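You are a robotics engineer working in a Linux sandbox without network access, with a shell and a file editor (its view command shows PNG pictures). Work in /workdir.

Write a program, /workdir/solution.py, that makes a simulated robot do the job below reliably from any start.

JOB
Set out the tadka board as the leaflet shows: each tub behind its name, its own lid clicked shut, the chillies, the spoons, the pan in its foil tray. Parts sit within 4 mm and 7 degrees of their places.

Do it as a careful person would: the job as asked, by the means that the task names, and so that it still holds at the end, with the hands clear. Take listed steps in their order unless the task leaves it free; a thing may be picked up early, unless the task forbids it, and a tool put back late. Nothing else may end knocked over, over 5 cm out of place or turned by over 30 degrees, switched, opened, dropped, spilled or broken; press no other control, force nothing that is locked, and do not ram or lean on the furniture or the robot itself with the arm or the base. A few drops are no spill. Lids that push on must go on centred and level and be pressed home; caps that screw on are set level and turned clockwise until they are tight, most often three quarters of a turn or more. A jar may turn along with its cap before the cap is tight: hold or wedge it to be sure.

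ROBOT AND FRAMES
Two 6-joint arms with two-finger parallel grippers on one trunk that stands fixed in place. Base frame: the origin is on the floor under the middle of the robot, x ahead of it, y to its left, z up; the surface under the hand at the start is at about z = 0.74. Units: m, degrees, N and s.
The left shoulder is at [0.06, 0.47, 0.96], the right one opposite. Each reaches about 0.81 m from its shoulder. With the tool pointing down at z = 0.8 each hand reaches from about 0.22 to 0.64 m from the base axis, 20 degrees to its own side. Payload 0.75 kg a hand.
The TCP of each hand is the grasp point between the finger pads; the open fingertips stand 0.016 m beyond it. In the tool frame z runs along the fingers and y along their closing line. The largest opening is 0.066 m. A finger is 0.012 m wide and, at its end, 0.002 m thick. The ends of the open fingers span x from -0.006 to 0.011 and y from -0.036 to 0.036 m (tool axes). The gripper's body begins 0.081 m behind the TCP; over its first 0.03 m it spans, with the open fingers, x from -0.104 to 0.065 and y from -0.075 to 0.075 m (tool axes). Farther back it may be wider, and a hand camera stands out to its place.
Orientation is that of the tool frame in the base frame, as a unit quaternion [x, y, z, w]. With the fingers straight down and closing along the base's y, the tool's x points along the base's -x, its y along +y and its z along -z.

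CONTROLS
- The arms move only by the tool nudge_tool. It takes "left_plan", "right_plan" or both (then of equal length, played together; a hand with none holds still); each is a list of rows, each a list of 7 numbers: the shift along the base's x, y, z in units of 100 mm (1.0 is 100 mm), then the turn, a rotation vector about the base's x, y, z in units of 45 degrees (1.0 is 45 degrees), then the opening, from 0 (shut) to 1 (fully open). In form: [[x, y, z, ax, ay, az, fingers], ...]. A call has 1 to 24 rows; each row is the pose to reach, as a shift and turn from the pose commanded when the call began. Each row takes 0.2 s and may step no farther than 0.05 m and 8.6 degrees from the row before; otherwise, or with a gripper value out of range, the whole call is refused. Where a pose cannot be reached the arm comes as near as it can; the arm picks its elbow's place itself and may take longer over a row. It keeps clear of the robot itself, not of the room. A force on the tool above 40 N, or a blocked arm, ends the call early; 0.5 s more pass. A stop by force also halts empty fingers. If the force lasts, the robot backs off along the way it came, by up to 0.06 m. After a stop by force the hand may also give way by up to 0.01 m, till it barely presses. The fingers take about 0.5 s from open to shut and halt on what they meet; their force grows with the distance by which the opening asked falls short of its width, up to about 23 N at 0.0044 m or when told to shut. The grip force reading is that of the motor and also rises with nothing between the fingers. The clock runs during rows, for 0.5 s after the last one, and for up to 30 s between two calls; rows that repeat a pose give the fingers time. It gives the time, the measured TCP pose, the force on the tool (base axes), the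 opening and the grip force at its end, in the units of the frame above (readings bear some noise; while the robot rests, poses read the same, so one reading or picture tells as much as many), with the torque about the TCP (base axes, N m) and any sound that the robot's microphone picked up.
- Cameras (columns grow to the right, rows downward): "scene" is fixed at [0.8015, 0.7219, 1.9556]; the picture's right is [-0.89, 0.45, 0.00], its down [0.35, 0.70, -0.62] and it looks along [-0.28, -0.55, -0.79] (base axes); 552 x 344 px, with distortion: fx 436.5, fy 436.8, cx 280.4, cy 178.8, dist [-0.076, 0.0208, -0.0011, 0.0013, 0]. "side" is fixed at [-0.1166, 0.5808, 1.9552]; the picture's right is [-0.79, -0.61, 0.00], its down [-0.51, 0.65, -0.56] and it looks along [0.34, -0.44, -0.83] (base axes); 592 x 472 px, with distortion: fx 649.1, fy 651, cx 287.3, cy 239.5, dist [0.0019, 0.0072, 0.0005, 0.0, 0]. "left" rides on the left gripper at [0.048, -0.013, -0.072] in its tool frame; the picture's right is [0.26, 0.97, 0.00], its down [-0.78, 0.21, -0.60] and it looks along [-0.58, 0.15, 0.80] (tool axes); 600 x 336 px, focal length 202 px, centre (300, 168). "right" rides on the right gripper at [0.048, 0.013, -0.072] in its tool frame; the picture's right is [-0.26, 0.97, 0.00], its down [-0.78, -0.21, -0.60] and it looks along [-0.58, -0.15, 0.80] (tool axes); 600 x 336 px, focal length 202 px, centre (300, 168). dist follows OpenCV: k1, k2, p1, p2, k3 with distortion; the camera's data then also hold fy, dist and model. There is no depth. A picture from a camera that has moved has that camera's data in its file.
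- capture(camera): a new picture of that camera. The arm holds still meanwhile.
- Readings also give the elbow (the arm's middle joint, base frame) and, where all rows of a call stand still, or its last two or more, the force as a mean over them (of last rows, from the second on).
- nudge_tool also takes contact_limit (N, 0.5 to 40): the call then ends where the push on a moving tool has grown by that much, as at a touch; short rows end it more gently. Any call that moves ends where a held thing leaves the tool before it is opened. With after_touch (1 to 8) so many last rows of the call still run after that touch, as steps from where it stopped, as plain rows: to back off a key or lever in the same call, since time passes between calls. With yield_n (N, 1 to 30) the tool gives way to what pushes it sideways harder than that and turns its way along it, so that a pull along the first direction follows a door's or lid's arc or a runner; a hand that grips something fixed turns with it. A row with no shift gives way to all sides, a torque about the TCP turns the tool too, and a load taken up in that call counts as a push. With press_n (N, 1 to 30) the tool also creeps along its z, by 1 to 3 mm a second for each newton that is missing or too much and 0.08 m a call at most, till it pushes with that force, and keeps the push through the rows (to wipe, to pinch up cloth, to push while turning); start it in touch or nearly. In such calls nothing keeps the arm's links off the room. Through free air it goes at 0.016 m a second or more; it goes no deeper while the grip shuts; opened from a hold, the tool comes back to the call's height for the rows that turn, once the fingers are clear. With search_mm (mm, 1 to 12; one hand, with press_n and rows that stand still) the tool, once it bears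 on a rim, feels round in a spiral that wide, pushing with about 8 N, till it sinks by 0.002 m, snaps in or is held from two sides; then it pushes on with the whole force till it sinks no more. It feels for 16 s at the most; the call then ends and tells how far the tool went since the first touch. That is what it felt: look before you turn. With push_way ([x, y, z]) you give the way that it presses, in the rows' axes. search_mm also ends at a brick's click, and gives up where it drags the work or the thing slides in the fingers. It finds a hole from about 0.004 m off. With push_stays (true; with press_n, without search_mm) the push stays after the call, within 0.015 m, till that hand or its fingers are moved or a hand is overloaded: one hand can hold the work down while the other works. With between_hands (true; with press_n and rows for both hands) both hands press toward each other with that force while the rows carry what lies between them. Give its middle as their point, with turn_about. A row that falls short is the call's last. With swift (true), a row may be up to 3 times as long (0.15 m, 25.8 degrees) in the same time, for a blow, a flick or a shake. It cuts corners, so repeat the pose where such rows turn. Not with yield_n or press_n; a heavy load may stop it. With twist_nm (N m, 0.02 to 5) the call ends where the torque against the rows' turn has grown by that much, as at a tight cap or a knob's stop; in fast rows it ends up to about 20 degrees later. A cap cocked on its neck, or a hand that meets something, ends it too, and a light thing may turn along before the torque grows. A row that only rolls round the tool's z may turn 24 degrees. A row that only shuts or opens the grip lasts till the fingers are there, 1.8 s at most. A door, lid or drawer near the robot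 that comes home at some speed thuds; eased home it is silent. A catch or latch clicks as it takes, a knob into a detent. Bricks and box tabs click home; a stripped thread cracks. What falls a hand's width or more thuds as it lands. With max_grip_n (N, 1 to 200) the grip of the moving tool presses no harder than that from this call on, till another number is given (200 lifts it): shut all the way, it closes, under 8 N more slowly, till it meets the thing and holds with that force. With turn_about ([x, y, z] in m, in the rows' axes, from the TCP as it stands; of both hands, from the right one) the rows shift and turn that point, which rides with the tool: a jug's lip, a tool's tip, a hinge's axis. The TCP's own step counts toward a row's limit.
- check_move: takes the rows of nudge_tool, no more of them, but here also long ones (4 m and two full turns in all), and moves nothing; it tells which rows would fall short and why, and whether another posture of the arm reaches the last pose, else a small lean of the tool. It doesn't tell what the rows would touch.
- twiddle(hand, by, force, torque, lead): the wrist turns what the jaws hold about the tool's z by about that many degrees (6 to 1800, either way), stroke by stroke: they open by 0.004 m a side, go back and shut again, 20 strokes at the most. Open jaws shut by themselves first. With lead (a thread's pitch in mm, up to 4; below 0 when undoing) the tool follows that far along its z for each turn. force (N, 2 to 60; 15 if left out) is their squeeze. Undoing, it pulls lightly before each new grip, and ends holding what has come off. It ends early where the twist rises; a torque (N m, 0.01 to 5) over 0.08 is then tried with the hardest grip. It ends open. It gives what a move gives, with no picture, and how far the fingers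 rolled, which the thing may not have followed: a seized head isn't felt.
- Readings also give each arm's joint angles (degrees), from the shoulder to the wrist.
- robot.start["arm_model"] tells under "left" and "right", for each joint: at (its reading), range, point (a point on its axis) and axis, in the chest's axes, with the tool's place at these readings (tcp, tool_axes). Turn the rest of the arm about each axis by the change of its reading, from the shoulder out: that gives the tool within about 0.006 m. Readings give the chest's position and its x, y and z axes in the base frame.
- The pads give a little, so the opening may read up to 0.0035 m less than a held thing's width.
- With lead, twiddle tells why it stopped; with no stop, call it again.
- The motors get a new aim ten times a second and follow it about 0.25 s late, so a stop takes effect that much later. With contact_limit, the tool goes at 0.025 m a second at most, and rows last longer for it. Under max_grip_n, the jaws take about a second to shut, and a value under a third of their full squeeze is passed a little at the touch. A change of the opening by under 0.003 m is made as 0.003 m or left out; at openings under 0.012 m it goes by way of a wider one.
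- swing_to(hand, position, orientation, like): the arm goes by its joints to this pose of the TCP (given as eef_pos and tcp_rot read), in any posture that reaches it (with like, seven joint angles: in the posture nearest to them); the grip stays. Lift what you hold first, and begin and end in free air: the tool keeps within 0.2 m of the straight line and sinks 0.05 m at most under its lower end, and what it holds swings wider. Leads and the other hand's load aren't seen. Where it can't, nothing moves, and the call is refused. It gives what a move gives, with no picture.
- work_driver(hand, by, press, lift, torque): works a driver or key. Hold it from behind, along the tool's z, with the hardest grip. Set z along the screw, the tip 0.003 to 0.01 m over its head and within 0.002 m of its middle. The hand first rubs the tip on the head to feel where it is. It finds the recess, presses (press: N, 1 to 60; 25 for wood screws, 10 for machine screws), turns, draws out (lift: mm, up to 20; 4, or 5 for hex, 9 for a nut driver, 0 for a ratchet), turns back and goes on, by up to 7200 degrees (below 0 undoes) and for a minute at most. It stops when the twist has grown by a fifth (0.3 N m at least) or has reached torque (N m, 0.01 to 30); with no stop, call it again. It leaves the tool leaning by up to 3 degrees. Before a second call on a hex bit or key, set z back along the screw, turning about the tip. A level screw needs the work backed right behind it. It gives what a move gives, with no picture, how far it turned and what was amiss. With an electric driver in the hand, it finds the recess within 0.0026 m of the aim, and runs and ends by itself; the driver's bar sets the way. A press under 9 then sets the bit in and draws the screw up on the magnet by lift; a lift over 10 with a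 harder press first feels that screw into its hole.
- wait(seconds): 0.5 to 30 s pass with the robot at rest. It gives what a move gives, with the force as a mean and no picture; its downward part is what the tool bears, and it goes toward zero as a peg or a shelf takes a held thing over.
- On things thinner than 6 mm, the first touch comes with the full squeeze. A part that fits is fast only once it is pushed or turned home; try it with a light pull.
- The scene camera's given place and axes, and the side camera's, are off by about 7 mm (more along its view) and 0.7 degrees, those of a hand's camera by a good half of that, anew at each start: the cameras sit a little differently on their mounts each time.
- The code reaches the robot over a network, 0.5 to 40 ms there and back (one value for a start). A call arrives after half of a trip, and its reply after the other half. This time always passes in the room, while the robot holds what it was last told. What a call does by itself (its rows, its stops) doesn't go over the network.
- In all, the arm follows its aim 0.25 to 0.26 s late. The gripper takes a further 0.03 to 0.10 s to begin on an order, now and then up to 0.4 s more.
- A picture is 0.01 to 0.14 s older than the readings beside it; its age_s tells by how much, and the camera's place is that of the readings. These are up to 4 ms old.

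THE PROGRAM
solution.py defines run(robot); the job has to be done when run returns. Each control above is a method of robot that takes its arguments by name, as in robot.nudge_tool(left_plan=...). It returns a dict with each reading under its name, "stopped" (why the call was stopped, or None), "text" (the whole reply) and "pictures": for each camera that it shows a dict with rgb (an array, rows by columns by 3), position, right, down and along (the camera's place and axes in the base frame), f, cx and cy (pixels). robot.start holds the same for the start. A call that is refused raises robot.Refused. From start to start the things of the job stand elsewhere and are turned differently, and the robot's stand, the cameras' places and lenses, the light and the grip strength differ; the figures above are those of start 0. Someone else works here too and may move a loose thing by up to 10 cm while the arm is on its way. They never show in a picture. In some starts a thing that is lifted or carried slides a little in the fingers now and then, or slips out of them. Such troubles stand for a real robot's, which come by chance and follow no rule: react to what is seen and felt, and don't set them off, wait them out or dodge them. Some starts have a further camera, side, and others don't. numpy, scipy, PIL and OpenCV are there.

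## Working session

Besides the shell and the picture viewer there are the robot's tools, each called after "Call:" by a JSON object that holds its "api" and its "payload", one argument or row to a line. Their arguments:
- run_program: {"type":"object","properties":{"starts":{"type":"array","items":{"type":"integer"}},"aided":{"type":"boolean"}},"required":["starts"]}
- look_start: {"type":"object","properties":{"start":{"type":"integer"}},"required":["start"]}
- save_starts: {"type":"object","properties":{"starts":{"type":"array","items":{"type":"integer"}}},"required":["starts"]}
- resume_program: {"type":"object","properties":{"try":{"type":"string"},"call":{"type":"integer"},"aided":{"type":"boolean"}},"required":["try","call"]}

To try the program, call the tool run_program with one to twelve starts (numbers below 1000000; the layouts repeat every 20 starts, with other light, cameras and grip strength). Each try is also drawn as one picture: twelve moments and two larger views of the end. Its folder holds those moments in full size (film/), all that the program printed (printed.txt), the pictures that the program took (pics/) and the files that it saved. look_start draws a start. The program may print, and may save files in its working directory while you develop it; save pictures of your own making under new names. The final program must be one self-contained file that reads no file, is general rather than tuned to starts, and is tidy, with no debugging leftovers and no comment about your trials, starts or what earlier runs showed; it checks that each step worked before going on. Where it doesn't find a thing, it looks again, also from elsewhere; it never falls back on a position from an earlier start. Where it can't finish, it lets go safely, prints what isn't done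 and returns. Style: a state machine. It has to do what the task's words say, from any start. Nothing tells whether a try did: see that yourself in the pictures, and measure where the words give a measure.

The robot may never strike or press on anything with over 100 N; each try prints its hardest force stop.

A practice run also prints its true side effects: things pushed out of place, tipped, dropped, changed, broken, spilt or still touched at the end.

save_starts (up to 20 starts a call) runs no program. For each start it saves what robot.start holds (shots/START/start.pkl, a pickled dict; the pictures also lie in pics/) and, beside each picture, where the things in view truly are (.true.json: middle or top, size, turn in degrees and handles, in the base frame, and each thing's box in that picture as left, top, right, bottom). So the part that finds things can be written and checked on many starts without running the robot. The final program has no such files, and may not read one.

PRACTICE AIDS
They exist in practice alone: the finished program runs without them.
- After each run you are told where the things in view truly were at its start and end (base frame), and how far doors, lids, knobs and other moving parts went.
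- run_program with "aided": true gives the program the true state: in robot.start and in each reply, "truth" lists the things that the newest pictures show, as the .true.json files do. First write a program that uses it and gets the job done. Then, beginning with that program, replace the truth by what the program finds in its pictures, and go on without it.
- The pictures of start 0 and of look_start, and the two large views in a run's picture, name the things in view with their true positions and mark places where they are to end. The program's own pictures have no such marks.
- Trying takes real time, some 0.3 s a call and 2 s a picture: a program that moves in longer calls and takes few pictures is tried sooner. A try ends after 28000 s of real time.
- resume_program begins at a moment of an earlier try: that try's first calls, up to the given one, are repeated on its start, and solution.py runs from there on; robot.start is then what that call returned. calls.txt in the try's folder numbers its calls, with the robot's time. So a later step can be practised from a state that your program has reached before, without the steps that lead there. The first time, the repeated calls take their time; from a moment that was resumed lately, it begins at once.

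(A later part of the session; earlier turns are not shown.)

```bash
cd /workdir; cat src/26_things.py
```

```text
# ----------------------------------------------------------------------------------------------
# The things. Each has its frame in the middle of its foot, with z up as it stands in its place.
# ----------------------------------------------------------------------------------------------
ALL_ROUND = range(0, 360, 15)
LEANS = (-30, -15, 0, 10, 20, 30, 40)


def rings(*profile, count=48):
    """The cloud of a round body, from pairs of radius and height in mm."""
    around = bearings(np.arange(count) * 2 * math.pi / count)
    return np.vstack([(radius * around + height * UP) * MM for radius, height in profile])


def pod(*stations):
    """A cloud of oval rings across x, from their x, y, half width and half height in mm."""
    angles = np.arange(16) * math.pi / 8
    return np.vstack([np.c_[np.full(16, x), y + wide * np.cos(angles), 6 + high * np.sin(angles)]
                      for x, y, wide, high in stations]) * MM


def solid_round(cloud):
    """The upright cylinder or the box that holds the cloud."""
    low, high = cloud.min(0), cloud.max(0)
    upright = low[2] == 0 and np.hypot(cloud[:, 0], cloud[:, 1]).max() < high[0] + 0.1 * MM
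    return Solid(pose((low + high) / 2 * (1, 1, 0) + low * UP), high - low, upright)


@dataclass
class Grasp:
    """The tool's pose in a thing's frame, and how little that way of taking it is liked."""
    tool: np.ndarray
    cost: float = 0.0


def pinches(point, headings, leans=LEANS, best_lean=15, depth=0.0, cost=0.0):
    """Grasps of a point; lengths are in mm and angles in degrees."""
    return [Grasp(pinch(np.array(point) * MM, heading * DEG, lean * DEG, depth * MM),
                  cost + ((lean - best_lean) / 50) ** 2) for heading in headings for lean in leans]


@dataclass
class Rest:
    """A way to lie: the pose over a point of the support, the yaws to try, and the likely supports."""
    attitude: np.ndarray
    yaws: int
    heights: tuple = (MAT_TOP, TABLE, BOARD_TOP)
    period: float = 2 * math.pi
    hidden: float = -1.0


class Thing:
    """Something to be seen and kept clear of. `place` is its pose, or None while that is unknown."""
    clouds = ()                                 # its convex pieces
    paint, step, spacing = PLAIN, EITHER, 3 * MM
    rests = (Rest(np.eye(4), 1),)
    typical_eye = UP                            # whence its outline is typical
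    grain = 4 * MM                              # the step of a search for it
    leeway = spread([0, 0, 8 * DEG], [4 * MM, 4 * MM, 1.5 * MM])
    least_share = 0.5
    grasps = ()
    seats = ()                                  # ways in which it may sit in its place, in the board's frame

    def __init__(self, name):
        self.tools = np.array([grasp.tool for grasp in self.grasps])
        self.liking = np.exp([-grasp.cost for grasp in self.grasps])
        self.name, self.place, self.last_seen = name, None, None
        self.body = [solid_round(cloud) for cloud in self.clouds]
        self.points = np.vstack(self.clouds)
        low, high = self.points.min(0), self.points.max(0)
        self.middle, self.reach = (low + high) / 2, norm(high - low) / 2

    @property
    def centre(self):
        return apply(self.place, self.middle)

    def shape(self, eye):
        return Outline(self.paint).silhouette(self.clouds, eye, self.spacing, self.step)

    def accepts(self, fit):
        return fit.matched > self.least_share * (fit.seen + 10) and fit.painted > 0.35

    def solids(self):
        return [] if self.place is None else [solid.placed(self.place) for solid in self.body]

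    def lose(self):
        if self.place is not None:
            self.place, self.last_seen = None, self.centre


class Board(Thing):
    """It is taken by the walls between its holes and its edges."""
    clouds = (lattice((-145, 145), (-130, 130), (-26, 0)), lattice((-135.4, -10.8), (11, 93), (0, 6.2)),
              lattice((-135.3, -10.9), (103, 124.8), (0, 36)))
    rests = (Rest(np.eye(4), 60, (BOARD_TOP,)),)
    grain = 10 * MM
    leeway = spread([3 * DEG, 3 * DEG, 5 * DEG], 10 * MM)
    least_share = 0.6
    grasps = [grasp for point, heading in (((-140.5, -60, -7), 90), ((-73, -126.5, -7), 0),
                                           *(((138.7, y, -7), 90) for y in (-68, 12, 92)),
                                           *(((x, 122.2, -7), 0) for x in (38, 110)))
              for grasp in pinches(point, (heading, heading + 180))]
    gape = 30 * MM

    def shape(self, eye):
        return board_shape(eye)


class Mat(Thing):
    clouds = (lattice((-160, 160), (-125, 125), (0, 9)),)
    rests = (Rest(np.eye(4), 120, (TABLE,), math.pi),)

    def shape(self, eye):
        return Outline(PALE).rectangle(-0.16, 0.16, -0.125, 0.125, 9 * MM, 8 * MM)


class Holder(Thing):
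    clouds = (lattice((-75, 75), (-13, 13), (0, 36)),)
    rests = (Rest(np.eye(4), 60, (MAT_TOP, TABLE), math.pi),)

    def shape(self, eye):
        outline = Outline(PALE).rectangle(-0.075, 0.075, -0.013, 0.013, 36 * MM, self.spacing)
        foot = Outline().rectangle(-0.075, 0.075, -0.013, 0.013, 0, self.spacing)
        facing = ((foot.points - eye) * foot.inward).sum(1) > 0.01
        return outline.add(foot.points[facing], foot.along[facing], foot.inward[facing])


class Part(Thing):
    """A thing that goes on the board: `goal` is its place in the board's frame, `base` what it needs there."""
    girth, gape, squeeze = 0.0, 0.0, 12.0       # its width in the grip, the opening round it, the force
    socket = HOLE_DEPTH                         # how deep it goes into its place
    drop = -2 * MM                              # how far above its place the hand aims to let go
    swivels = (0,)                              # by how many degrees the shutting fingers may turn it
    any_yaw = large = tight = False
    seen_in_hand = True                         # whether the camera can tell how it lies in the fingers
    tolerance = 2.6 * MM

    def __init__(self, name, goal, base=None):
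        super().__init__(name)
        self.goal, self.base = goal, base
        self.load = self.points[::1 + len(self.points) // 70]
        self.done = False

    def take(self, arm):
        arm.set_opening(0.0, rows=2, max_grip_n=self.squeeze)

    def way_in(self, grip):
        """Poses and pushes, in the frame of its place, from just above that down into it; it is held at the grip."""
        heights = np.linspace(self.socket + 4 * MM, self.drop, 1 + math.ceil((self.socket - self.drop) / (11 * MM)))
        return [(pose(height * UP), NO_PUSH) for height in heights]

    def miss(self, board):
        """How far it is from its goal: sideways, upward and by turn."""
        twist = twist_between(self.goal, inverse(board) @ self.place)
        return norm(twist[3:5]), twist[5], tilt_of(self.place) if self.any_yaw else norm(twist[:3])

    def sits(self, board, strict):
        sideways, upward, turn = self.miss(board)
        return (sideways < (self.tolerance if strict else 3.9 * MM) and abs(upward) < 4 * MM
                and turn < (4.5 if strict else 6.8) * DEG)


class RoundPart(Part):
    typical_eye = np.array([0.13, 0.0, 0.2])
    leeway = spread(0, [4 * MM, 4 * MM, 1.5 * MM])
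    any_yaw = True


class Tub(RoundPart):
    """Its label faces -y. `legible` tells whether the last look showed the label."""
    clouds = (rings((18.6, 0), (20.1, 0.7), (20.75, 2.3), (20.75, 47.7)),)
    AROUND = bearings((np.arange(360) + 90.5) * DEG)
    WALL = 20.75 * MM * AROUND + (8 + 0.5 * np.arange(72))[:, None, None] * MM * UP
    step = RISES
    least_share = 0.42
    grasps = [grasp for heading in ALL_ROUND
              for grasp in pinches((0, 0, 31), [heading], LEANS, 25, 6, wrap((heading - 90) * DEG) ** 2 / 6)]
    girth, gape, squeeze = 41 * MM, 52 * MM, 30.0
    any_yaw = legible = False
    tolerance = 3.5 * MM

    def __init__(self, colour):
        super().__init__(f"{SPICES[colour]} tub", pose((*WELLS[colour], -HOLE_DEPTH)))
        self.colour, self.paint = colour, PAINTS[colour]

    def sits(self, board, strict):
        return super().sits(board, strict) and (self.legible or not strict)

    def pattern(self):
        """How the points of the wall are meant to look: 1 for white, 0 for colour or ink."""
        ink = np.zeros((90, 600), np.uint8)
        cv2.putText(ink, SPICES[self.colour].upper(), (10, 70), cv2.FONT_HERSHEY_SIMPLEX, 2, 255, 8)
        x, y, wide, high = cv2.boundingRect(ink)
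        half = round(32 * high / wide)
        name = cv2.resize(ink[y:y + high, x:x + wide], (100, 2 * half), interpolation=cv2.INTER_AREA)
        pattern = np.full(self.WALL.shape[:2], float(self.colour == "white"))
        pattern[21:51, 123:237] = 1
        pattern[36 - half:36 + half, 130:230] -= name[::-1] / 255
        return pattern

    def label_scores(self, place, view, solids):
        """For each degree of turn, how much the view speaks for the label lying there, or against it."""
        def soften(image, wide, high):
            return gaussian_filter(image, (2 * high, 2.76 * wide), mode=("nearest", "wrap"))

        wall, pattern = apply(place, self.WALL), self.pattern()
        sight = view.eye - wall[36]
        facing = (unit(sight) * (self.AROUND @ place[:3, :3].T)).sum(1)
        pixel, squarest = norm(sight[0]) / view.focal / MM, max(0.2, facing.max())
        weights = view.sees(wall.reshape(-1, 3), solids, 0.0).reshape(pattern.shape)
        weights = weights * np.maximum(0, facing - 0.3 * squarest) * 0.18 / max(pixel, 0.5) ** 2
        level = np.log(view.sample(view.rgb, view.project(wall)).min(2) + 14)
        detail = np.clip(level - soften(level * weights, 4, 4) / (soften(weights, 4, 4) + 1e-8), -0.6, 0.6)
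        model = 0.55 * (soften(pattern, 0.7 * pixel, 0.7 * pixel / squarest) - soften(pattern, 4, 4))
        gains, costs = np.fft.rfft(2 * weights * detail), np.fft.rfft(weights)
        shapes, sizes = np.fft.rfft(model).conj(), np.fft.rfft(model ** 2).conj()
        return np.max([np.fft.irfft((gains * np.roll(shapes, rise, 0) - costs * np.roll(sizes, rise, 0)).sum(0))
                       for rise in range(-6, 7, 2)], 0)

    def label_turn(self, place, views, solids):
        """By how much the tub is turned from this place; an unseen label lies where the views don't reach."""
        scores = sum((self.label_scores(place, view, solids) for view in views), np.zeros(360))
        self.legible = scores.max() > 0.7
        if not self.legible:
            scores = gaussian_filter(scores, 25, mode="wrap") + 0.7 * (np.arange(360) == 0)
        return wrap(scores.argmax() * DEG)


class Lid(RoundPart):
    HEIGHT = 12.8 * MM
    SEAT = 38.3 * MM
    clouds = (rings((23.7, 0), (23.7, 11.6), (23.3, 12.4), (22.5, 12.8)),)
    step, spacing = RISES, 2.5 * MM
    grasps = pinches((0, 0, 5.5), ALL_ROUND)
    girth, gape, squeeze = 46.5 * MM, 58 * MM, 30.0
    socket, drop = 9.5 * MM, -1 * MM
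    tolerance = 3.8 * MM

    def __init__(self, tub):
        super().__init__(f"{tub.colour} lid", raised(tub.goal, self.SEAT), tub)
        self.paint = tub.paint


class Chilli(Part):
    """Its tip points along +x. Where there is little room it is taken askew, and may turn in the grip."""
    clouds = (pod((-29.5, 3.4, 1.8, 1.7), (-28, 3.1, 5, 3.8), (-19, 1.1, 7.3, 4.8)),
              pod((-21, 1.2, 6.7, 4.5), (-12, 0.2, 9.6, 5.2), (-6, -0.5, 8.1, 5.2), (-1, -0.7, 5.8, 5)),
              pod((-3, -0.7, 5.8, 5), (8, -0.2, 8, 5), (18, 0.9, 5.3, 4.1), (30, 2.8, 0.9, 0.4)))
    paint, step, spacing = PAINTS["maroon"], RISES, 2.2 * MM
    rests = (Rest(np.eye(4), 24),)
    swivels = range(-54, 55, 9)
    grasps = [grasp for skew in (0, -12, 12, -24, 24, -36, 36)
              for grasp in pinches((-10, 0, 5), (skew, 180 + skew), cost=math.sqrt(abs(skew) / 25))]
    girth, gape, squeeze = 18.2 * MM, 36 * MM, 4.0
    socket, drop = TRAY_TOP - TRAY_FLOOR, 1.5 * MM

    def __init__(self, name, groove):
        super().__init__(name, pose((groove, GROOVE_Y, TRAY_FLOOR), rot_z(math.pi / 2)))


class Spoon(Part):
    """Its hollow faces -y. It is taken by the edges of its handle."""
    spacing = 2.2 * MM
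    typical_eye = np.array([0.0, -1.0, 0.1])
    leeway = spread([1.5 * DEG, 1.5 * DEG, 5 * DEG], [4 * MM, 4 * MM, 1.5 * MM])
    grasps = (pinches((0, 0, 48), [90], (29, 33), 40, 4, 0.3) + pinches((0, 0, 53), [90], (37, 45, 55, 65), 40, 4)
              + pinches((0, 0, 66), [90], (37, 45, 55, 65, 80, 95, 110, 125), 40, 4, 0.15))
    girth, gape, squeeze = 10 * MM, 19 * MM, 30.0
    socket, drop = RAIL_TOP - SLOT_FLOOR, -1 * MM
    tolerance = 3.5 * MM

    def __init__(self, name, slot, length, radius, depth):
        self.bowl = pose((0, -0.7 * MM, (length - radius) * MM), rot_x(-math.pi / 2))
        self.radius = radius * MM
        cap = rings(*[(radius * math.cos(a), depth * math.sin(a)) for a in np.arange(5) * 21 * DEG], count=24)
        handle = [lattice((-half, half), (-1, 1), [z])
                  for half, z in ((5.8, 0), (6, 33), (4.2, length - 2 * radius + 1))]
        self.clouds = (np.vstack(handle), apply(self.bowl, cap))
        standing = Rest(pose((0, 0, 4 * MM), rot_z(math.pi)), 6, (MAT_TOP,), math.pi, hidden=36 * MM)
        face_up = pose((0, 0, 1 * MM), rot_x(math.atan2(depth - 1.7, length - radius) - math.pi / 2))
        face_down = pose((0, 0, 1.7 * MM), rot_z(math.pi) @ rot_x(math.pi / 2))
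        self.rests = (standing, *(Rest(shifted(attitude, [0, -self.bowl[2, 3], 0]), 48)
                                  for attitude in (face_up, face_down)))
        super().__init__(name, pose((slot, SLOT_Y, SLOT_FLOOR)))
        self.body[1] = Solid(self.bowl, np.array([2 * radius, 2 * radius, depth]) * MM, True)

    def shape(self, eye):
        count = round(5 * self.radius / self.spacing) if eye[1] < 0 else 0
        hollow = Outline(Paint(contrast=0.08)).arc((0, 0, 0), self.radius, count, FALLS).placed(self.bowl)
        return hollow.silhouette(self.clouds, eye, self.spacing)

    def miss(self, board):
        """Its turn about the handle is left to the slot."""
        sideways, upward, turn = super().miss(board)
        return sideways, upward, tilt_of(self.place) if turn < 20 * DEG else turn


class Foil(RoundPart):
    """It is taken by its wall, gently."""
    clouds = (rings((60.5, 0), (60.5, 27)),)
    grasps = [Grasp(spun(grasp.tool, turn * DEG, np.zeros(3)), grasp.cost)
              for turn in ALL_ROUND for grasp in pinches((60.5, 0, 16.5), (-90, 90), best_lean=25)]
    clamps = pinches((0, -65.3, 7), (0, 180)), pinches((-66.3, 0, 7), (90, -90))
    girth, gape, drop = 2.8 * MM, 24 * MM, 1 * MM
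    large, tight, seen_in_hand = True, True, False
    tolerance = 3.3 * MM

    def __init__(self):
        super().__init__("foil tray", pose((*RECESS, -HOLE_DEPTH)))
        self.seats = [self.goal, raised(self.goal, 10 * MM)]
        self.seats += [self.goal @ self.dipped(low, tilt, shift, 0) for low in bearings(np.arange(8) * 45 * DEG)
                       for tilt, shift in ((6, 0), (10, -10))]

    @staticmethod
    def dipped(low, tilt, shift, height):
        """Its pose with the edge on one side lowest, at this height and this far beyond its place."""
        return twisted(np.eye(4), np.r_[np.cross(UP, low) * tilt * DEG, (low * shift + UP * height) * MM], 0.06 * low)

    def take(self, arm):
        arm.nip()

    def way_in(self, grip):
        """It fits tightly, so the held edge goes in first and is drawn to the wall."""
        near = unit(grip * (1, 1, 0))
        return ([(self.dipped(near, 8, -4, height), NO_PUSH) for height in (19, 8, 3)]
                + [(self.dipped(near, tilt, 0.5, height), 0.7 * near) for tilt, height in ((7, 3), (4, 3), (2, 1))])

    def sits(self, board, strict):
        """It can jam in its recess at a small slant."""
        _, upward, tilt = self.miss(board)
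        return super().sits(board, strict) and upward < 2.2 * MM and tilt < 2.5 * DEG

    def shape(self, eye):
        outline = Outline(PALE).arc((0, 0, 27.6 * MM), 60.2 * MM, 96)
        toward = math.atan2(eye[1], eye[0])
        outline.arc((0, 0, 5.5 * MM), 59 * MM, 30, middle=toward + math.pi, span=2.4)
        if math.hypot(eye[0], eye[1]) > 0.08:
            outline.arc((0, 0, 0), 59.6 * MM, 16, middle=toward, span=1.3)
        return outline


class Pan(Part):
    """Its handle points along +x."""
    clouds = (rings((47, 0), (53, 8), (53, 37)),
              np.vstack([lattice((70, 146), (-8.2, 8.2), (31, 43)), lattice((70, 146), (-10.2, 10.2), (33, 41))]))
    rests = (Rest(np.eye(4), 36),)
    grain = 6 * MM
    grasps = pinches((80, 0, 35), (0, 180), depth=3)
    girth, gape, squeeze = 21.5 * MM, 36 * MM, 30.0
    socket = 27 * MM
    large = True
    tolerance = 2.3 * MM

    def __init__(self, foil):
        super().__init__("pan", raised(foil.goal, 1 * MM) @ pose(rotation=rot_z(-math.pi / 2)), foil)

    def shape(self, eye):
        rim = Outline().arc((0, 0, 36.7 * MM), 50.4 * MM, 90, FALLS)
        return rim.silhouette(self.clouds[1:], eye, self.spacing, FALLS)
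```

```bash
cd /workdir; cat src/30_arm.py
```

```text
# ----------------------------------------------------------------------------------------------
# The arms: where they truly are, and how to bring their soft joints to a pose.
# ----------------------------------------------------------------------------------------------
def kalman(covariance, jacobian, miss, noise):
    """The correction of a filter's state for one measurement, and the covariance after it."""
    gain = np.linalg.solve(jacobian @ covariance @ jacobian.T + noise, jacobian @ covariance).T
    keep = np.eye(len(covariance)) - gain @ jacobian
    return gain @ miss, keep @ covariance @ keep.T + gain @ noise @ gain.T


def lever(offset):
    """Carries a twist over to a point that lies this offset away."""
    matrix = np.eye(6)
    matrix[3:, :3] = np.cross(np.eye(3), offset).T
    return matrix


def read_tool(hand, reply):
    return pose(reply[hand + "_eef_pos"], Rotation.from_quat(reply[hand + "_tcp_rot"]).as_matrix())


def read_camera(picture):
    axes = np.array([picture["right"], picture["down"], picture["along"]]).T
    return pose(picture["position"], Rotation.from_matrix(axes).as_matrix())


class Calibration:
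    """Learns the errors of joint readings, arm bases and camera mounts, and where the board lies."""
    FIRST = {"left": 0, "right": 18}
    BOARD = slice(36, 39)

    def __init__(self, start):
        self.mounts = {hand: inverse(read_tool(hand, start)) @ read_camera(start["pictures"][hand])
                       for hand in SIDES}
        self.state = np.zeros(39)
        joints = np.array([0.9, 0.7, 0.7, 2.8, 1.0, 1.5]) * DEG
        base = np.r_[[0.3 * DEG] * 3, [1.5 * MM] * 3]
        mount = np.r_[[0.4 * DEG] * 3, 4 * MM, 4 * MM, 7 * MM]
        self.covariance = np.diag(np.r_[joints, base, mount, joints, base, mount, 1, 1, 1] ** 2)
        self.loosen_board(0.0)

    def errors(self, hand):
        """The joint offsets, the base's twist and the mount's twist."""
        return self.state[self.FIRST[hand]:][:18].reshape(3, 6)

    @property
    def board(self):
        x, y, yaw = self.state[self.BOARD]
        return pose([x, y, BOARD_TOP], rot_z(yaw))

    def loosen_board(self, shift, place=None):
        """Keeps what was learnt so far, but allows that the board has moved by about this much."""
        if place is not None:
            self.state[self.BOARD] = place[0, 3], place[1, 3], yaw_of(place)
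        self.covariance[self.BOARD, self.BOARD] += np.diag([shift, shift, shift / 0.15]) ** 2
        self.prior, self.information, self.sightings = self.state.copy(), np.linalg.inv(self.covariance), []

    def base(self, hand):
        return twisted(np.eye(4), self.errors(hand)[1], shoulder(hand))

    def tool(self, hand, q):
        return self.base(hand) @ forward(hand, q + self.errors(hand)[0])[0]

    def joints(self, hand, tool):
        return joints_for(hand, inverse(self.base(hand)) @ tool) - self.errors(hand)[0]

    def mount(self, hand):
        return twisted(self.mounts[hand], self.errors(hand)[2], self.mounts[hand][:3, 3])

    def camera(self, hand, q):
        return self.tool(hand, q) @ self.mount(hand)

    def camera_jacobian(self, hand, q, mount_only=False):
        tool, joints = forward(hand, q + self.errors(hand)[0])
        eye = self.camera(hand, q)[:3, 3]
        jacobian = np.zeros((6, len(self.state)))
        block = jacobian[:, self.FIRST[hand]:][:, :18]
        block[:, 12:] = np.kron(np.eye(2), tool[:3, :3])
        if not mount_only:
            block[:, :6] = lever(eye - tool[:3, 3]) @ joints
            block[:, 6:12] = lever(eye - shoulder(hand))
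            jacobian[:, self.BOARD] = -lever(eye - self.board[:3, 3])[:, [3, 4, 2]]
        return jacobian

    def doubt(self, hand, q):
        """The covariance of the camera's twist against the board."""
        jacobian = self.camera_jacobian(hand, q)
        return jacobian @ self.covariance @ jacobian.T

    def learn(self, view, fit, mount_only=False):
        """Takes in the board, or the hand's own fingers, as fitted in a view."""
        hand, q, carry = view.hand, view.q, lever(view.eye - fit.centre)
        noise = 2 * carry @ fit.covariance @ carry.T + spread(0.08 * DEG, 0.3 * MM)
        if not mount_only:
            miss = twist_between(self.camera(hand, q), self.board @ inverse(fit.place) @ view.camera)
            if miss @ np.linalg.solve(self.doubt(hand, q) + noise, miss) > 60:
                self.loosen_board(norm(miss[3:]) + 0.15 * norm(miss[:3]))
        else:
            turn = np.kron(np.eye(2), self.tool(hand, q)[:3, :3])
            noise = turn @ noise @ turn.T
        self.sightings.append((hand, q, mount_only, inverse(fit.place) @ view.camera, np.linalg.inv(noise)))
        for round_ in range(3):
            normal, pull = self.information.copy(), self.information @ (self.prior - self.state)
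            for hand, q, mount_only, camera, information in self.sightings:
                landmark = self.tool(hand, q) if mount_only else self.board
                miss = twist_between(self.camera(hand, q), landmark @ camera)
                trust = 1 / max(1.0, miss @ information @ miss / 20) if round_ else 1.0
                jacobian = self.camera_jacobian(hand, q, mount_only)
                normal += trust * jacobian.T @ information @ jacobian
                pull += trust * jacobian.T @ information @ miss
            self.covariance = np.linalg.inv(normal)
            self.state = self.state + self.covariance @ pull


class Servo:
    """Tracks the pose that an arm is told to hold, and how far each joint sags and trails behind it."""
    SAG = np.array([0.0, -1.0, -0.5, 0.0, 0.25, 0.0]) * DEG
    PLAY = np.array([0.1, 0.76, 0.47, 0.15, 0.2, 0.11]) * DEG
    STILL = 0.1 * DEG
    STIFFNESS = np.array([43.0, 265.0, 227.0, 10.0, 37.0, 10.0])

    def __init__(self, hand, q):
        self.hand = hand
        self.sag, self.play = self.SAG.copy(), self.PLAY.copy()
        self.aim = forward(hand, q + self.sag)[0]
        self.covariance = np.diag(np.r_[[0.7 * DEG] * 3, [4 * MM] * 3, 0.5 * self.PLAY, 0.2 * self.PLAY] ** 2)

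    def aim_for(self, q, change):
        """What to ask for so that the joints, moving by `change`, come to rest at q."""
        return forward(self.hand, q + self.sag + self.play * np.clip(change / self.STILL, -1, 1))[0]

    def bend(self, q, push):
        """How far the joints give when the tool pushes with this force."""
        return push @ forward(self.hand, q)[1][3:] / self.STIFFNESS

    def loosen(self, sag=0.0, aim=0.0):
        self.covariance += np.diag(np.r_[np.zeros(3), [aim] * 3, sag * self.PLAY, np.zeros(6)] ** 2)

    def lose_track(self, q):
        self.aim = forward(self.hand, q + self.sag)[0]
        self.loosen(aim=6 * MM)

    def learn(self, q, change, travel):
        """Takes in where the joints came to rest in free air after a last move by `change`."""
        self.loosen(sag=0.05 + 0.7 * math.sqrt(travel))
        lag = joints_for(self.hand, self.aim) - q - self.sag
        moved = np.abs(change) > 1.5 * self.STILL
        way = np.where(moved, np.sign(change), np.sign(lag))
        taut = moved | (np.abs(lag) > self.play)
        if np.abs(lag).max() > 4 * DEG:
            self.lose_track(q)
            return
        if not taut.any():
            return
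        per_twist = np.linalg.pinv(forward(self.hand, q)[1], 0.01)
        noise = per_twist @ spread(0.14 * DEG, 0.5 * MM) @ per_twist.T + np.eye(6) * (0.03 * DEG) ** 2
        jacobian = np.c_[-per_twist[:, :3] @ self.aim[:3, :3], -per_twist[:, 3:], np.eye(6), np.diag(way)]
        step, self.covariance = kalman(self.covariance, jacobian[taut], (lag - way * self.play)[taut],
                                       noise[np.ix_(taut, taut)])
        self.aim = pose(self.aim[:3, 3] + step[3:6], self.aim[:3, :3] @ from_rotvec(step[:3]))
        self.sag = self.sag + step[6:12]
        self.play = np.clip(self.play + step[12:], 0.4 * self.PLAY, 2 * self.PLAY)


def heading_of(hand, tool):
    """The tool's heading, counted so that the wrist needn't pass its stop between two headings."""
    x, y, _ = tool[:3, 3] - shoulder(hand)
    outward = math.atan2(y, x)
    return outward + wrap(yaw_of(tool[:3, :3] @ rot_y(math.pi)) - outward)


def between(hand, first, second, share):
    """A pose on the straight way between two, with heading and lean changing evenly."""
    headings = [heading_of(hand, tool) for tool in (first, second)]
    leans = [pose(tool[:3, 3], rot_z(-heading) @ tool[:3, :3]) for tool, heading in zip((first, second), headings)]
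    middle = blend(*leans, share)
    return pose(middle[:3, 3], rot_z(headings[0] + share * (headings[1] - headings[0])) @ middle[:3, :3])


def steps_along(hand, corners, stride):
    """Poses along the corners, at most a stride apart, that set out and arrive gently."""
    lengths = []
    for first, second in zip(corners, corners[1:]):
        turn = abs(heading_of(hand, second) - heading_of(hand, first))
        turn += abs(tilt_of(second) - tilt_of(first))
        twist = twist_between(first, second)
        lengths.append(max(norm(twist[3:]) / stride, max(turn, norm(twist[:3])) / min(6 * DEG, 5 * stride)))
    steps = []
    for first, second, length in zip(corners, corners[1:], lengths):
        count = math.ceil(length + 1) if length > 1 else 1
        pace = np.minimum(1.0, 0.5 * np.minimum(np.arange(count) + 1, count - np.arange(count)))
        steps += [between(hand, first, second, share) for share in np.cumsum(pace) / pace.sum()]
    return steps


class Setback(Exception):
    """A step has not worked."""


class Slip(Setback):
    """The held thing has shifted in the fingers, or left them."""


class Arm:
    """One arm, moved in true coordinates."""

    def __init__(self, robot, hand, calibration):
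        self.robot, self.hand, self.calibration = robot, hand, calibration
        self.sounds = []
        self.read(robot.start)
        self.servo = Servo(hand, self.q)
        self.opening = self.width

    def read(self, reply):
        side = -SIDES[self.hand]
        angles = np.radians(reply[self.hand + "_joint angles"])[[0, 1, 3, 4, 5, 6]] * [side, 1, 1, side, 1, side]
        tool, jacobian = forward(self.hand, angles)
        weights = np.r_[[0.7] * 3, [12.0] * 3]
        jacobian, miss = jacobian * weights[:, None], twist_between(tool, read_tool(self.hand, reply)) * weights
        self.q = angles + np.linalg.solve(jacobian.T @ jacobian + np.eye(6), jacobian.T @ miss)
        self.width, self.grip = reply[self.hand + "_gripper_width"], reply[self.hand + "_grip_force"]
        self.reply = reply
        if reply.get("heard"):
            self.sounds.append(str(reply["heard"]))

    def clicked(self):
        return any("snap" in sound or "click" in sound for sound in self.sounds)

    @property
    def tool(self):
        return self.calibration.tool(self.hand, self.q)

    def joints(self, tools):
        return self.calibration.joints(self.hand, np.asarray(tools))

    def can_follow(self, tools):
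        joints = self.joints(tools)
        return slack(joints).min() > 0 and np.abs(np.diff(joints, axis=0)).max(initial=0) < 40 * DEG

    def aims_along(self, tools, push=NO_PUSH):
        joints = np.vstack([self.q, self.joints(tools)])
        changes = np.diff(joints, axis=0)
        for k in range(1, len(changes)):
            changes[k] += 0.7 * np.clip(changes[k - 1], -self.servo.STILL, self.servo.STILL)
        return [self.servo.aim_for(q + self.servo.bend(q, push), change)
                for q, change in zip(joints[1:], changes)], changes[-1]

    def rows(self, aims):
        share = min(1.0, self.opening / FULL_OPENING)
        twists = [twist_between(self.servo.aim, aim) for aim in aims]
        return [np.r_[twist[3:] / 0.1, twist[:3] / (45 * DEG), share].tolist() for twist in twists]

    def send(self, aims, **options):
        """Plays the aims in as many calls as they need."""
        spaced = [self.servo.aim]
        for aim in aims:
            last, twist = spaced[-1], twist_between(spaced[-1], aim)
            count = 1 + int(max(norm(twist[:3]) / (8.4 * DEG), norm(twist[3:]) / 0.048))
            spaced += [blend(last, aim, (k + 1) / count) for k in range(count)]
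        del spaced[0]
        while spaced:
            count = min(24, len(spaced))
            while norm(to_rotvec(spaced[count - 1][:3, :3] @ self.servo.aim[:3, :3].T)) > 140 * DEG:
                count -= 1
            batch, spaced = spaced[:count], spaced[count:]
            self.read(self.robot.nudge_tool(**{self.hand + "_plan": self.rows(batch)}, **options))
            self.servo.aim = batch[-1]
            self.check_reply()

    def check_reply(self):
        why = self.reply["stopped"] or "out of reach" * ("out of reach" in self.reply["text"])
        if why:
            self.servo.lose_track(self.q)
            raise (Slip if "left the tool" in why else Setback)(why)

    def move(self, *corners, stride=0.03, free=True, push=NO_PUSH):
        """Goes along straight lines through the corners. Unless `free`, the tool may touch things."""
        before, tools = self.q, steps_along(self.hand, [self.tool, *corners], stride)
        aims, change = self.aims_along(tools, push)
        self.send(aims)
        if free:
            if len(tools) <= 2:
                change = (self.q - before) * ((self.q - before) * change > 0)
            self.servo.learn(self.q, change, np.abs(self.q - before).max())

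    def settle(self, target, sideways=0.7 * MM, height=1.2 * MM, tries=4):
        """Corrects the tool till it rests at the target, and tells whether it does."""
        for left in range(tries, -1, -1):
            miss = twist_between(self.tool, target)
            if norm(miss[3:5]) < sideways and abs(miss[5]) < height and norm(miss[:3]) < 1 * DEG:
                return True
            if left:
                self.move(target)
        return False

    def push_down(self, contact, force):
        """Presses straight down with about this force where the tool, at the pose `contact`, is borne."""
        q = self.joints(contact)
        bend = self.servo.bend(q, -force * UP)
        aim = self.servo.aim_for(q + bend, bend)
        self.send([blend(self.servo.aim, aim, 0.5), aim])

    def relax(self):
        """Asks for the pose that the tool has, so that it stops pushing on what it touches."""
        self.send([self.servo.aim_for(self.q, np.zeros(6))])

    def limber_up(self):
        """Comes away by small steps from a joint's stop or from the stretched pose."""
        tool, steps = self.tool, np.vstack([np.eye(6), -np.eye(6)[:5]]) * np.repeat([2 * DEG, 6 * MM], 3)
        for _ in range(8):
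            if slack(self.joints(tool)) < LEAST_SLACK:
                tool = max((twisted(tool, step, tool[:3, 3]) for step in steps), key=lambda to: slack(self.joints(to)))
        if slack(self.q) < LEAST_SLACK:
            self.send([self.servo.aim_for(self.joints(tool), np.zeros(6))])

    def set_opening(self, opening, rows=1, **options):
        self.opening = opening
        self.send([self.servo.aim] * rows, **options)

    def nip(self):
        """Closes on a thin wall by small steps till it is just held. The jaws stop up to a millimetre
        off what is asked, and nearly shut they would squeeze with their whole force."""
        too_wide = 4.2 * MM
        for attempt in range(24):
            with contextlib.suppress(Slip):
                self.set_opening((12 - attempt % 5) * MM, max_grip_n=200)
                self.set_opening(max(2.5 * MM, too_wide - 0.8 * MM), rows=2)
            if self.grip > max(1.5, 3.0 - 0.15 * attempt) + 3.5 * max(0.0, self.width / MM - 2.7):
                return
            too_wide = min(too_wide, self.width)

    def picture(self):
        return self.robot.capture(camera=self.hand)["pictures"][self.hand]

    def view(self, picture, q):
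        """A picture that was taken at these joint angles, with the fingers left out."""
        view = View(picture, self.calibration.camera(self.hand, q), self.hand, q)
        cover_fingers(view, self.calibration.tool(self.hand, q), self.width)
        return view

    def calibrate_mount(self, pictures):
        view, fit = fit_fingers(pictures, self.calibration.mounts[self.hand])
        view.hand, view.q = self.hand, self.q
        if fit.share > 0.6:
            self.calibration.learn(view, fit, mount_only=True)


def move_together(arms, paths):
    """Takes both tools along their paths in step."""
    aims = [arm.aims_along(path)[0] for arm, path in zip(arms, paths)]
    for first in range(0, len(aims[0]), 24):
        batches = [some[first:first + 24] for some in aims]
        reply = arms[0].robot.nudge_tool(**{arm.hand + "_plan": arm.rows(batch) for arm, batch in zip(arms, batches)})
        for arm, batch in zip(arms, batches):
            arm.read(reply)
            arm.servo.aim = batch[-1]
        if reply["stopped"]:
            for arm in arms:
                arm.servo.lose_track(arm.q)
            return
```

```bash
cd /workdir/dev; cat fo20.py; python3 fo20.py 036 78 98; python3 q1.py 036 112 124
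```

```text
from util import *
import sys
run=os.path.basename(glob.glob(f'../runs/{sys.argv[1]}*')[0]); R,L,F=rec(run); B=None
a0,a1=int(sys.argv[2]),int(sys.argv[3])
for k,(n,a,r) in enumerate(L):
    B=truth_of(r,'board') or B; t=truth_of(r,'foil')
    if a0<=k<=a1 and n=='nudge_tool':
        h='left' if 'left_plan' in a else 'right'
        e=[x for x in R if x['call']<=k and x['hand']==h and 'tool' in x][-1]
        rd=[x[2] for x in L[:e['call']+1] if h+'_eef_pos' in x[2]][-1]
        corr=e['tool']@inverse(read_tool(h,rd)); T=inverse(e['board'])@corr@read_tool(h,r)
        tip=apply(T,FINGERTIP)/MM-[-73,-60,-13]
        c=None if not t else (apply(inverse(e['board']),t['centre'])/MM-[-73,-60,0])
        near=unit(tip*(1,1,0)); tg=np.cross(UP,near)
        if tip[2]<float((sys.argv+[30])[4]) and norm(tip[:2])<float((sys.argv+[0,80,80])[5]): print(k,'%.1f %.0f %.1f'%(norm(tip[:2]),math.atan2(tip[1],tip[0])/DEG,tip[2]),'T%.0f'%(math.asin(abs(T[:3,1]@near)/(T[:3,1]@near)*-T[2,1])/DEG),round(r[h+'_gripper_width']*1000,1),r[h+'_grip_force'],'| %.1f %.1f %.0f'%(c@near,c@tg,c[2]),'t%d'%t['tilt'],'y%d'%((t['yaw']-yaw_of(e['board'])/DEG)%60),(r['stopped'] or '')[:1])
83 64.5 16 28.6 T-5 23.7 0.1 | 0.7 -0.1 5 t6 y3 
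84 62.3 17 28.8 T-5 11.7 0.1 | 0.6 -0.2 5 t6 y3 
85 62.0 16 28.8 T-5 3.9 1.9 | 0.7 -0.1 5 t6 y2 
86 62.9 17 28.9 T-5 10.8 0.0 | 0.6 -0.2 5 t6 y2 
87 61.6 16 28.9 T-5 4.2 0.4 | 0.7 -0.1 5 t6 y1 
88 62.8 17 28.7 T-5 10.2 0.0 | -0.6 -0.8 4 t4 y1 
89 61.8 17 28.4 T-5 3.3 3.6 | 0.7 -0.1 3 t4 y59 
90 63.1 18 28.7 T-5 8.7 0.1 | 1.3 -1.4 0 t0 y59 
91 63.1 18 28.7 T-5 3.3 0.4 | 1.3 -1.4 0 t0 y59 
92 63.1 18 28.5 T-5 9.0 0.1 | 1.3 -1.4 0 t0 y59 
93 62.9 18 28.4 T-5 2.7 2.5 | 1.3 -1.4 -1 t0 y59 
113 1 ask 24.0  w 0.0231 0.1 [0.3683, 0.1314, 0.8334] [-1.0, 1.0, 0.4] [ 2. -1. -1.] 0 [0.122, 0.122, 0.027] 
114 6 ask 24.0  w 0.0231 0.1 [0.3608, 0.1348, 0.783] [1.3, -0.5, 1.5] [ 2. -1. -1.] 0 [0.122, 0.122, 0.027] 
115 1 ask 12.0 200 w 0.0123 0.6 [0.3614, 0.1362, 0.783] [1.6, 0.7, 6.1] [ 2. -1. -1.] 0 [0.122, 0.122, 0.027] 
116 2 ask 3.4  w 0.0039 3.8 [0.3598, 0.1346, 0.7824] [0.3, -0.2, 1.4] [ 1.  0. -1.] 0 [0.122, 0.122, 0.027] 
117 1 ask 11.0 200 w 0.0111 0.0 [0.3597, 0.1349, 0.7821] [-0.2, -0.6, 1.5] [1. 0. 0.] 0 [0.122, 0.122, 0.027] 
118 2 ask 3.1  w 0.0042 5.9 [0.3596, 0.1348, 0.782] [0.7, 0.4, 0.8] [ 2. -1. -1.] 0 [0.122, 0.122, 0.027] 
119 1 ask 10.0 200 w 0.0102 0.1 [0.3602, 0.1345, 0.7819] [2.1, -0.9, 0.7] [ 2. -1.  0.] 0 [0.122, 0.122, 0.027] 
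120 2 ask 3.1  w 0.0039 5.4 [0.3599, 0.1351, 0.7823] [-1.1, 1.5, -1.3] [ 2. -1.  0.] 0 [0.122, 0.122, 0.027] 
121 1 ask 9.0 200 w 0.0099 0.0 [0.3606, 0.1348, 0.7821] [0.9, -1.4, 0.2] [ 2. -1.  0.] 0 [0.122, 0.122, 0.027] 
122 2 ask 3.1  w 0.0027 30.1 [0.3608, 0.1343, 0.7821] [0.8, -1.4, -0.4] [-3.  1.  0.] 0 [0.122, 0.122, 0.027] 
123 3 ask 3.1  w 0.0024 30.4 [0.359, 0.1356, 0.8002] [-0.1, 0.5, -4.5] [-12.   0.  17.] 2 [0.122, 0.122, 0.027] 
124 24 ask 3.1  w 0.0018 30.3 [0.3042, 0.0613, 0.8484] [-1.7, 3.7, 0.7] [ 16. -13.  71.] 7 [0.122, 0.122, 0.027] 
```

```bash
cd /workdir
cat > exp/x3.py <<'E'
def _tr(s):
    for n,k,r in s.robot.log[::-1]:
        T=r.get('truth') or []
        for t in T:
            if 'foil' in t['name']:
                c=(apply(inverse(s.scene.board.place),t['centre'])[:3]/MM-[-73,-60,0])
                return c,t['tilt'],t['yaw']
def _st(s):
    c,t,y=_tr(s); return '%d:%d'%(y%100,round(c[2]))
def _way_in(self,grip):
    far=-unit(grip*(1,1,0))
    return [(self.dipped(far,tilt,shift,height),NO_PUSH) for tilt,shift,height in ((5,-4,21),(5,-4,10),(5,-3,5),(4,-2,3))]
Foil.way_in=_way_in
_lg=Job.let_go
CYCLES=[
 [(58,-3,22),(57,3,20),(57,1,20),(66,-3,22)],
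 [(56,-4,22),(55,5,20),(55,2,20),(66,-4,22)],
]
def _let_go(s,arm,gape):
    if isinstance(s.part,Foil) and s.held is not None and s.holds():
        G=s.scene.board.place@s.part.goal; grasp=inverse(s.held)
        tip=apply(grasp,FINGERTIP); near=unit(tip*(1,1,0)); tg=np.cross(UP,near)
        def P(r,t,z): return G@pose(near*(r*MM-gape/2-tip@near)+tg*t*MM+UP*(z*MM-tip[2]))@grasp
        arm.set_opening(gape,rows=2); s.held=None
        _log('  released',len(s.robot.log),arm.hand,round(math.atan2(near[1],near[0])/DEG),_tr(s)[0].round(1),_tr(s)[1])
        arm.move(P(67,-3,22),stride=0.006,free=False)
        for k in range(10):
            if _tr(s)[0][2]<2: break
            out=[]
            for p in CYCLES[k//5]:
                arm.move(P(*p),stride=0.005,free=False)
                a=apply(inverse(G)@arm.tool,FINGERTIP)/MM
                out.append('(%.0f %.0f %.0f)%s'%(a@near+gape/2/MM,a@tg,a[2],_st(s)))
            _log('  tap',k,*out)
    _lg(s,arm,gape)
Job.let_go=_let_go
_N=[0]
def _check(s):
    part=s.part; c,t,y=_tr(s); _log('  RESULT',_N[0],len(s.robot.log),c.round(1),t); s.tries[part]=0; s.tries[part,State.PLAN]=0
    _N[0]+=1; part.done=False
    part.place=s.scene.board.place@part.goal
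    if _N[0]>=5 or any(r.get('left_grip_force',0)>20 or r.get('right_grip_force',0)>20 for n,k,r in s.robot.log[3:]): return State.END
    return State.CHOOSE
Job.check=_check
Job.open_parts=lambda s: [s.scene.foil] if s.tries[State.RECOVER]<4 and s.scene.foil.place is not None else []
Job.inspect=lambda s: State.END
Job.bring_board=lambda s: (s.tries.update({State.BRING_BOARD:9}),State.CHOOSE)[1]

def _nip(self):
    too_wide = 4.2 * MM; start=self.tool; out=[]
    for attempt in range(24):
        with contextlib.suppress(Slip):
            self.set_opening((12 - attempt % 5) * MM, max_grip_n=200)
            self.set_opening(max(2.5 * MM, too_wide - 0.8 * MM), rows=2)
        yielded=(inverse(start)@self.tool)[1,3]
        out.append('%.1f/%.1f/%.1f'%(self.width/MM,self.grip,yielded/MM))
        if self.width>3.5*MM and self.grip>3 and abs(yielded)>0.3*MM:
            self.set_opening(12*MM)
            self.move(self.tool@pose([0,math.copysign(1.2*MM,yielded),0]),free=False); start=self.tool
            continue
        if self.grip > max(1.5, 3.0 - 0.15 * attempt) + 3.5 * max(0.0, self.width / MM - 2.7):
            break
        too_wide = min(too_wide, self.width)
    _log('  nip',*out)
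Arm.nip=_nip

def run(robot,_r=run):
    globals()['print']=lambda *a,**k: None
    _r(robot)
E
python3 dev/build.py dev/trace.py exp/res.py exp/x3.py && python3 -c "import solution" && grep -n "nip" dev/trace.py | head
```

```text
102:def _nip(s,b,r):
104:    _log('  nip',' '.join(f"{q[s.hand+'_gripper_width']/MM:.1f}/{q[s.hand+'_grip_force']:.1f}" for n,a,q in s.robot.log[b:][1::2]))
105:_wrap(Arm,'nip',_nip)
```

Call:
{"api": "resume_program", "payload": {
  "try": "015_start41",
  "call": 215,
  "aided": true
}}

```text
start 41: the program ran to its end; ended at 537 s after 154 calls; force stops 0; side effects: td drip broken; picture: runs/037_start41/film.png
truly, at the start (base frame, m): tadka board middle [0.483, 0.03, 0.771], turned -87.0 degrees; ghee tub middle [0.607, -0.195, 0.773], turned -90.0 degrees; hing tub middle [0.527, -0.195, 0.773], turned -90.0 degrees; cumin tub middle [0.607, -0.355, 0.773], turned -90.0 degrees; mustard tub middle [0.527, -0.275, 0.773], turned -90.0 degrees; garlic tub middle [0.539, -0.364, 0.773], turned 158.0 degrees; turmeric tub middle [0.596, -0.288, 0.773], turned 118.0 degrees; large ghee spoon middle [0.609, 0.313, 0.818], turned -92.0 degrees; medium cumin spoon middle [0.61, 0.417, 0.811], turned -92.0 degrees; small hing spoon middle [0.606, 0.366, 0.806], turned -92.0 degrees; foil drip tray middle [0.505, 0.426, 0.762], turned -92.0 degrees; black tadka pan middle [0.377, 0.386, 0.77], turned -84.0 degrees; whole chilli middle [0.433, 0.294, 0.755], turned -101.0 degrees; whole chilli middle [0.485, 0.291, 0.755], turned -92.0 degrees; whole chilli middle [0.538, 0.289, 0.755], turned -83.0 degrees; yellow lid middle [0.367, -0.275, 0.755], turned 90.0 degrees
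truly, at the end (base frame, m): tadka board middle [0.409, 0.003, 0.771], turned -90.0 degrees; ghee tub middle [0.607, -0.195, 0.773], turned -90.0 degrees; hing tub middle [0.527, -0.195, 0.773], turned -90.0 degrees; cumin tub middle [0.423, -0.034, 0.776], turned -94.0 degrees; mustard tub middle [0.527, -0.275, 0.773], turned -90.0 degrees; garlic tub middle [0.539, -0.364, 0.773], turned 157.0 degrees; turmeric tub middle [0.613, -0.263, 0.773], turned 119.0 degrees; large ghee spoon middle [0.609, 0.313, 0.818], turned -92.0 degrees; medium cumin spoon middle [0.61, 0.417, 0.811], turned -92.0 degrees; small hing spoon middle [0.605, 0.366, 0.806], turned -92.0 degrees; foil drip tray middle [0.361, 0.082, 0.77], turned -177.0 degrees; black tadka pan middle [0.377, 0.386, 0.77], turned -84.0 degrees; whole chilli middle [0.461, 0.035, 0.774], turned 0.0 degrees; whole chilli middle [0.485, 0.291, 0.755], turned -92.0 degrees; whole chilli middle [0.538, 0.289, 0.755], turned -83.0 degrees; yellow lid middle [0.367, -0.275, 0.755], turned 90.0 degrees
```

```bash
cd /workdir/dev; ./lg.sh 037 | cut -c1-200
```

```text
  left head -15->-60 lean 10 off 0mm 45d cpu 1.1
  refit foil tray p3 ok 0.84/290 change r[-0. -0.  0.] s[-1.3  0.3  0.6] 
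GRASP foil tray #6 t360
  nip 4.2/0.3/0.7 4.5/0.0/0.8 3.0/0.7/0.8 2.7/2.5/0.4 2.7/0.4/0.6 2.7/2.9/-0.1
  w 2.7 g 2.7
  EVENT left stopped in row 1 (left hand): the held thing left the tool None
  lower [0. 0.] -> -0.3 r[ 0.1  0.3 -0.1] s[ 0.2  0.8 -1.3] [-0.1, 1.2, 3.9]
  released 36 left -102 [-1.4 -2.9  7. ] 7
  tap 0 (61 -2 20)65:6 (61 3 18)66:6 (61 4 18)66:6 (66 -4 20)67:6
  tap 1 (61 -1 20)67:6 (61 3 18)68:6 (60 4 19)68:6 (67 -4 20)68:6
  tap 2 (61 -2 19)69:6 (60 3 18)70:6 (60 4 18)69:5 (66 -3 20)70:6
  tap 3 (60 -2 20)70:6 (60 3 18)70:5 (60 3 19)70:5 (66 -3 20)70:6
  tap 4 (61 -2 20)70:6 (60 3 17)70:5 (60 3 17)69:5 (65 -3 20)70:6
  tap 5 (60 -2 20)70:6 (60 5 18)70:5 (60 6 18)69:5 (67 -4 20)70:6
  tap 6 (60 -2 20)70:6 (59 7 17)70:5 (60 6 16)70:5 (66 -4 20)69:6
  tap 7 (60 -3 20)70:6 (60 4 17)70:5 (60 5 18)70:5 (67 -3 20)70:6
  tap 8 (60 -2 20)70:6 (59 5 17)71:5 (60 5 18)70:5 (66 -4 20)71:6
  tap 9 (60 -3 20)71:6 (60 6 17)71:5 (60 4 17)71:5 (67 -4 20)72:6
  RESULT 0 80 [0.6 1.1 6. ] 6
  left head -15->-60 lean 10 off 0mm 45d cpu 2.1
  refit foil tray p8 ok 0.67/250 0.68/250 0.74/247 0.77/250 0.58/251 0.60/250 0.62/217 0.59/269 change r[-1.   3.7 -0. ] s[-0.7  0.6  4.7] miss r[-3.7 -1.  -0. 
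GRASP foil tray #85 t457
  EVENT left stopped in row 2 (left hand): the held thing left the tool None
  EVENT left stopped in row 2 (left hand): the held thing left the tool None
  nip 4.2/4.1/-0.2 3.9/4.0/0.2 3.0/19.1/0.3
  w 2.4 g 30.0
  lower [0. 0.] -> 7.1 r[-0.8 -0.3  0.2] s[ 1.4 -2.7  6.1] [-0.4, 2.1, 9.8]
  lower [0.  1.2] -> 3.9 r[-0.8 -0.3  0.3] s[ 3.6 -1.2  2.9] [0.1, -0.1, 6.3]
  released 111 left -16 [4.3 3.1 6. ] 9
  tap 0 (60 -3 21)23:5 (58 2 19)23:4 (57 1 18)23:4 (65 -2 22)24:4
  tap 1 (57 -2 20)24:4 (57 3 20)24:4 (56 0 18)23:4 (65 -2 22)23:4
  tap 2 (58 -3 20)23:4 (56 3 19)23:4 (57 1 17)23:4 (65 -2 23)23:4
  tap 3 (58 -3 21)23:4 (57 2 20)23:4 (57 2 20)23:4 (65 -3 21)23:4
  tap 4 (57 -3 20)23:4 (56 2 20)23:4 (57 2 20)23:4 (65 -2 22)23:4
  tap 5 (56 -3 21)23:4 (55 5 19)23:4 (54 2 18)24:4 (65 -4 22)24:4
  tap 6 (57 -4 20)24:4 (55 5 19)24:4 (54 3 19)24:4 (65 -3 22)24:4
  tap 7 (57 -4 21)24:4 (55 5 20)24:4 (54 1 18)23:4 (66 -3 21)23:4
  tap 8 (56 -4 20)23:4 (55 5 19)23:4 (55 1 18)23:4 (65 -3 21)23:4
  tap 9 (56 -4 21)23:4 (55 5 20)23:4 (54 3 18)23:4 (64 -3 21)23:4
  RESULT 1 155 [-7.6 12.1  4. ] 5
real 175s
```

```bash
cd /workdir; ls exp
```

```text
cal1.py
close1.py
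common.py
m1.py
m2.py
res.py
stair.py
survey1.py
x1.py
x2.py
x3.py
x4.py
```

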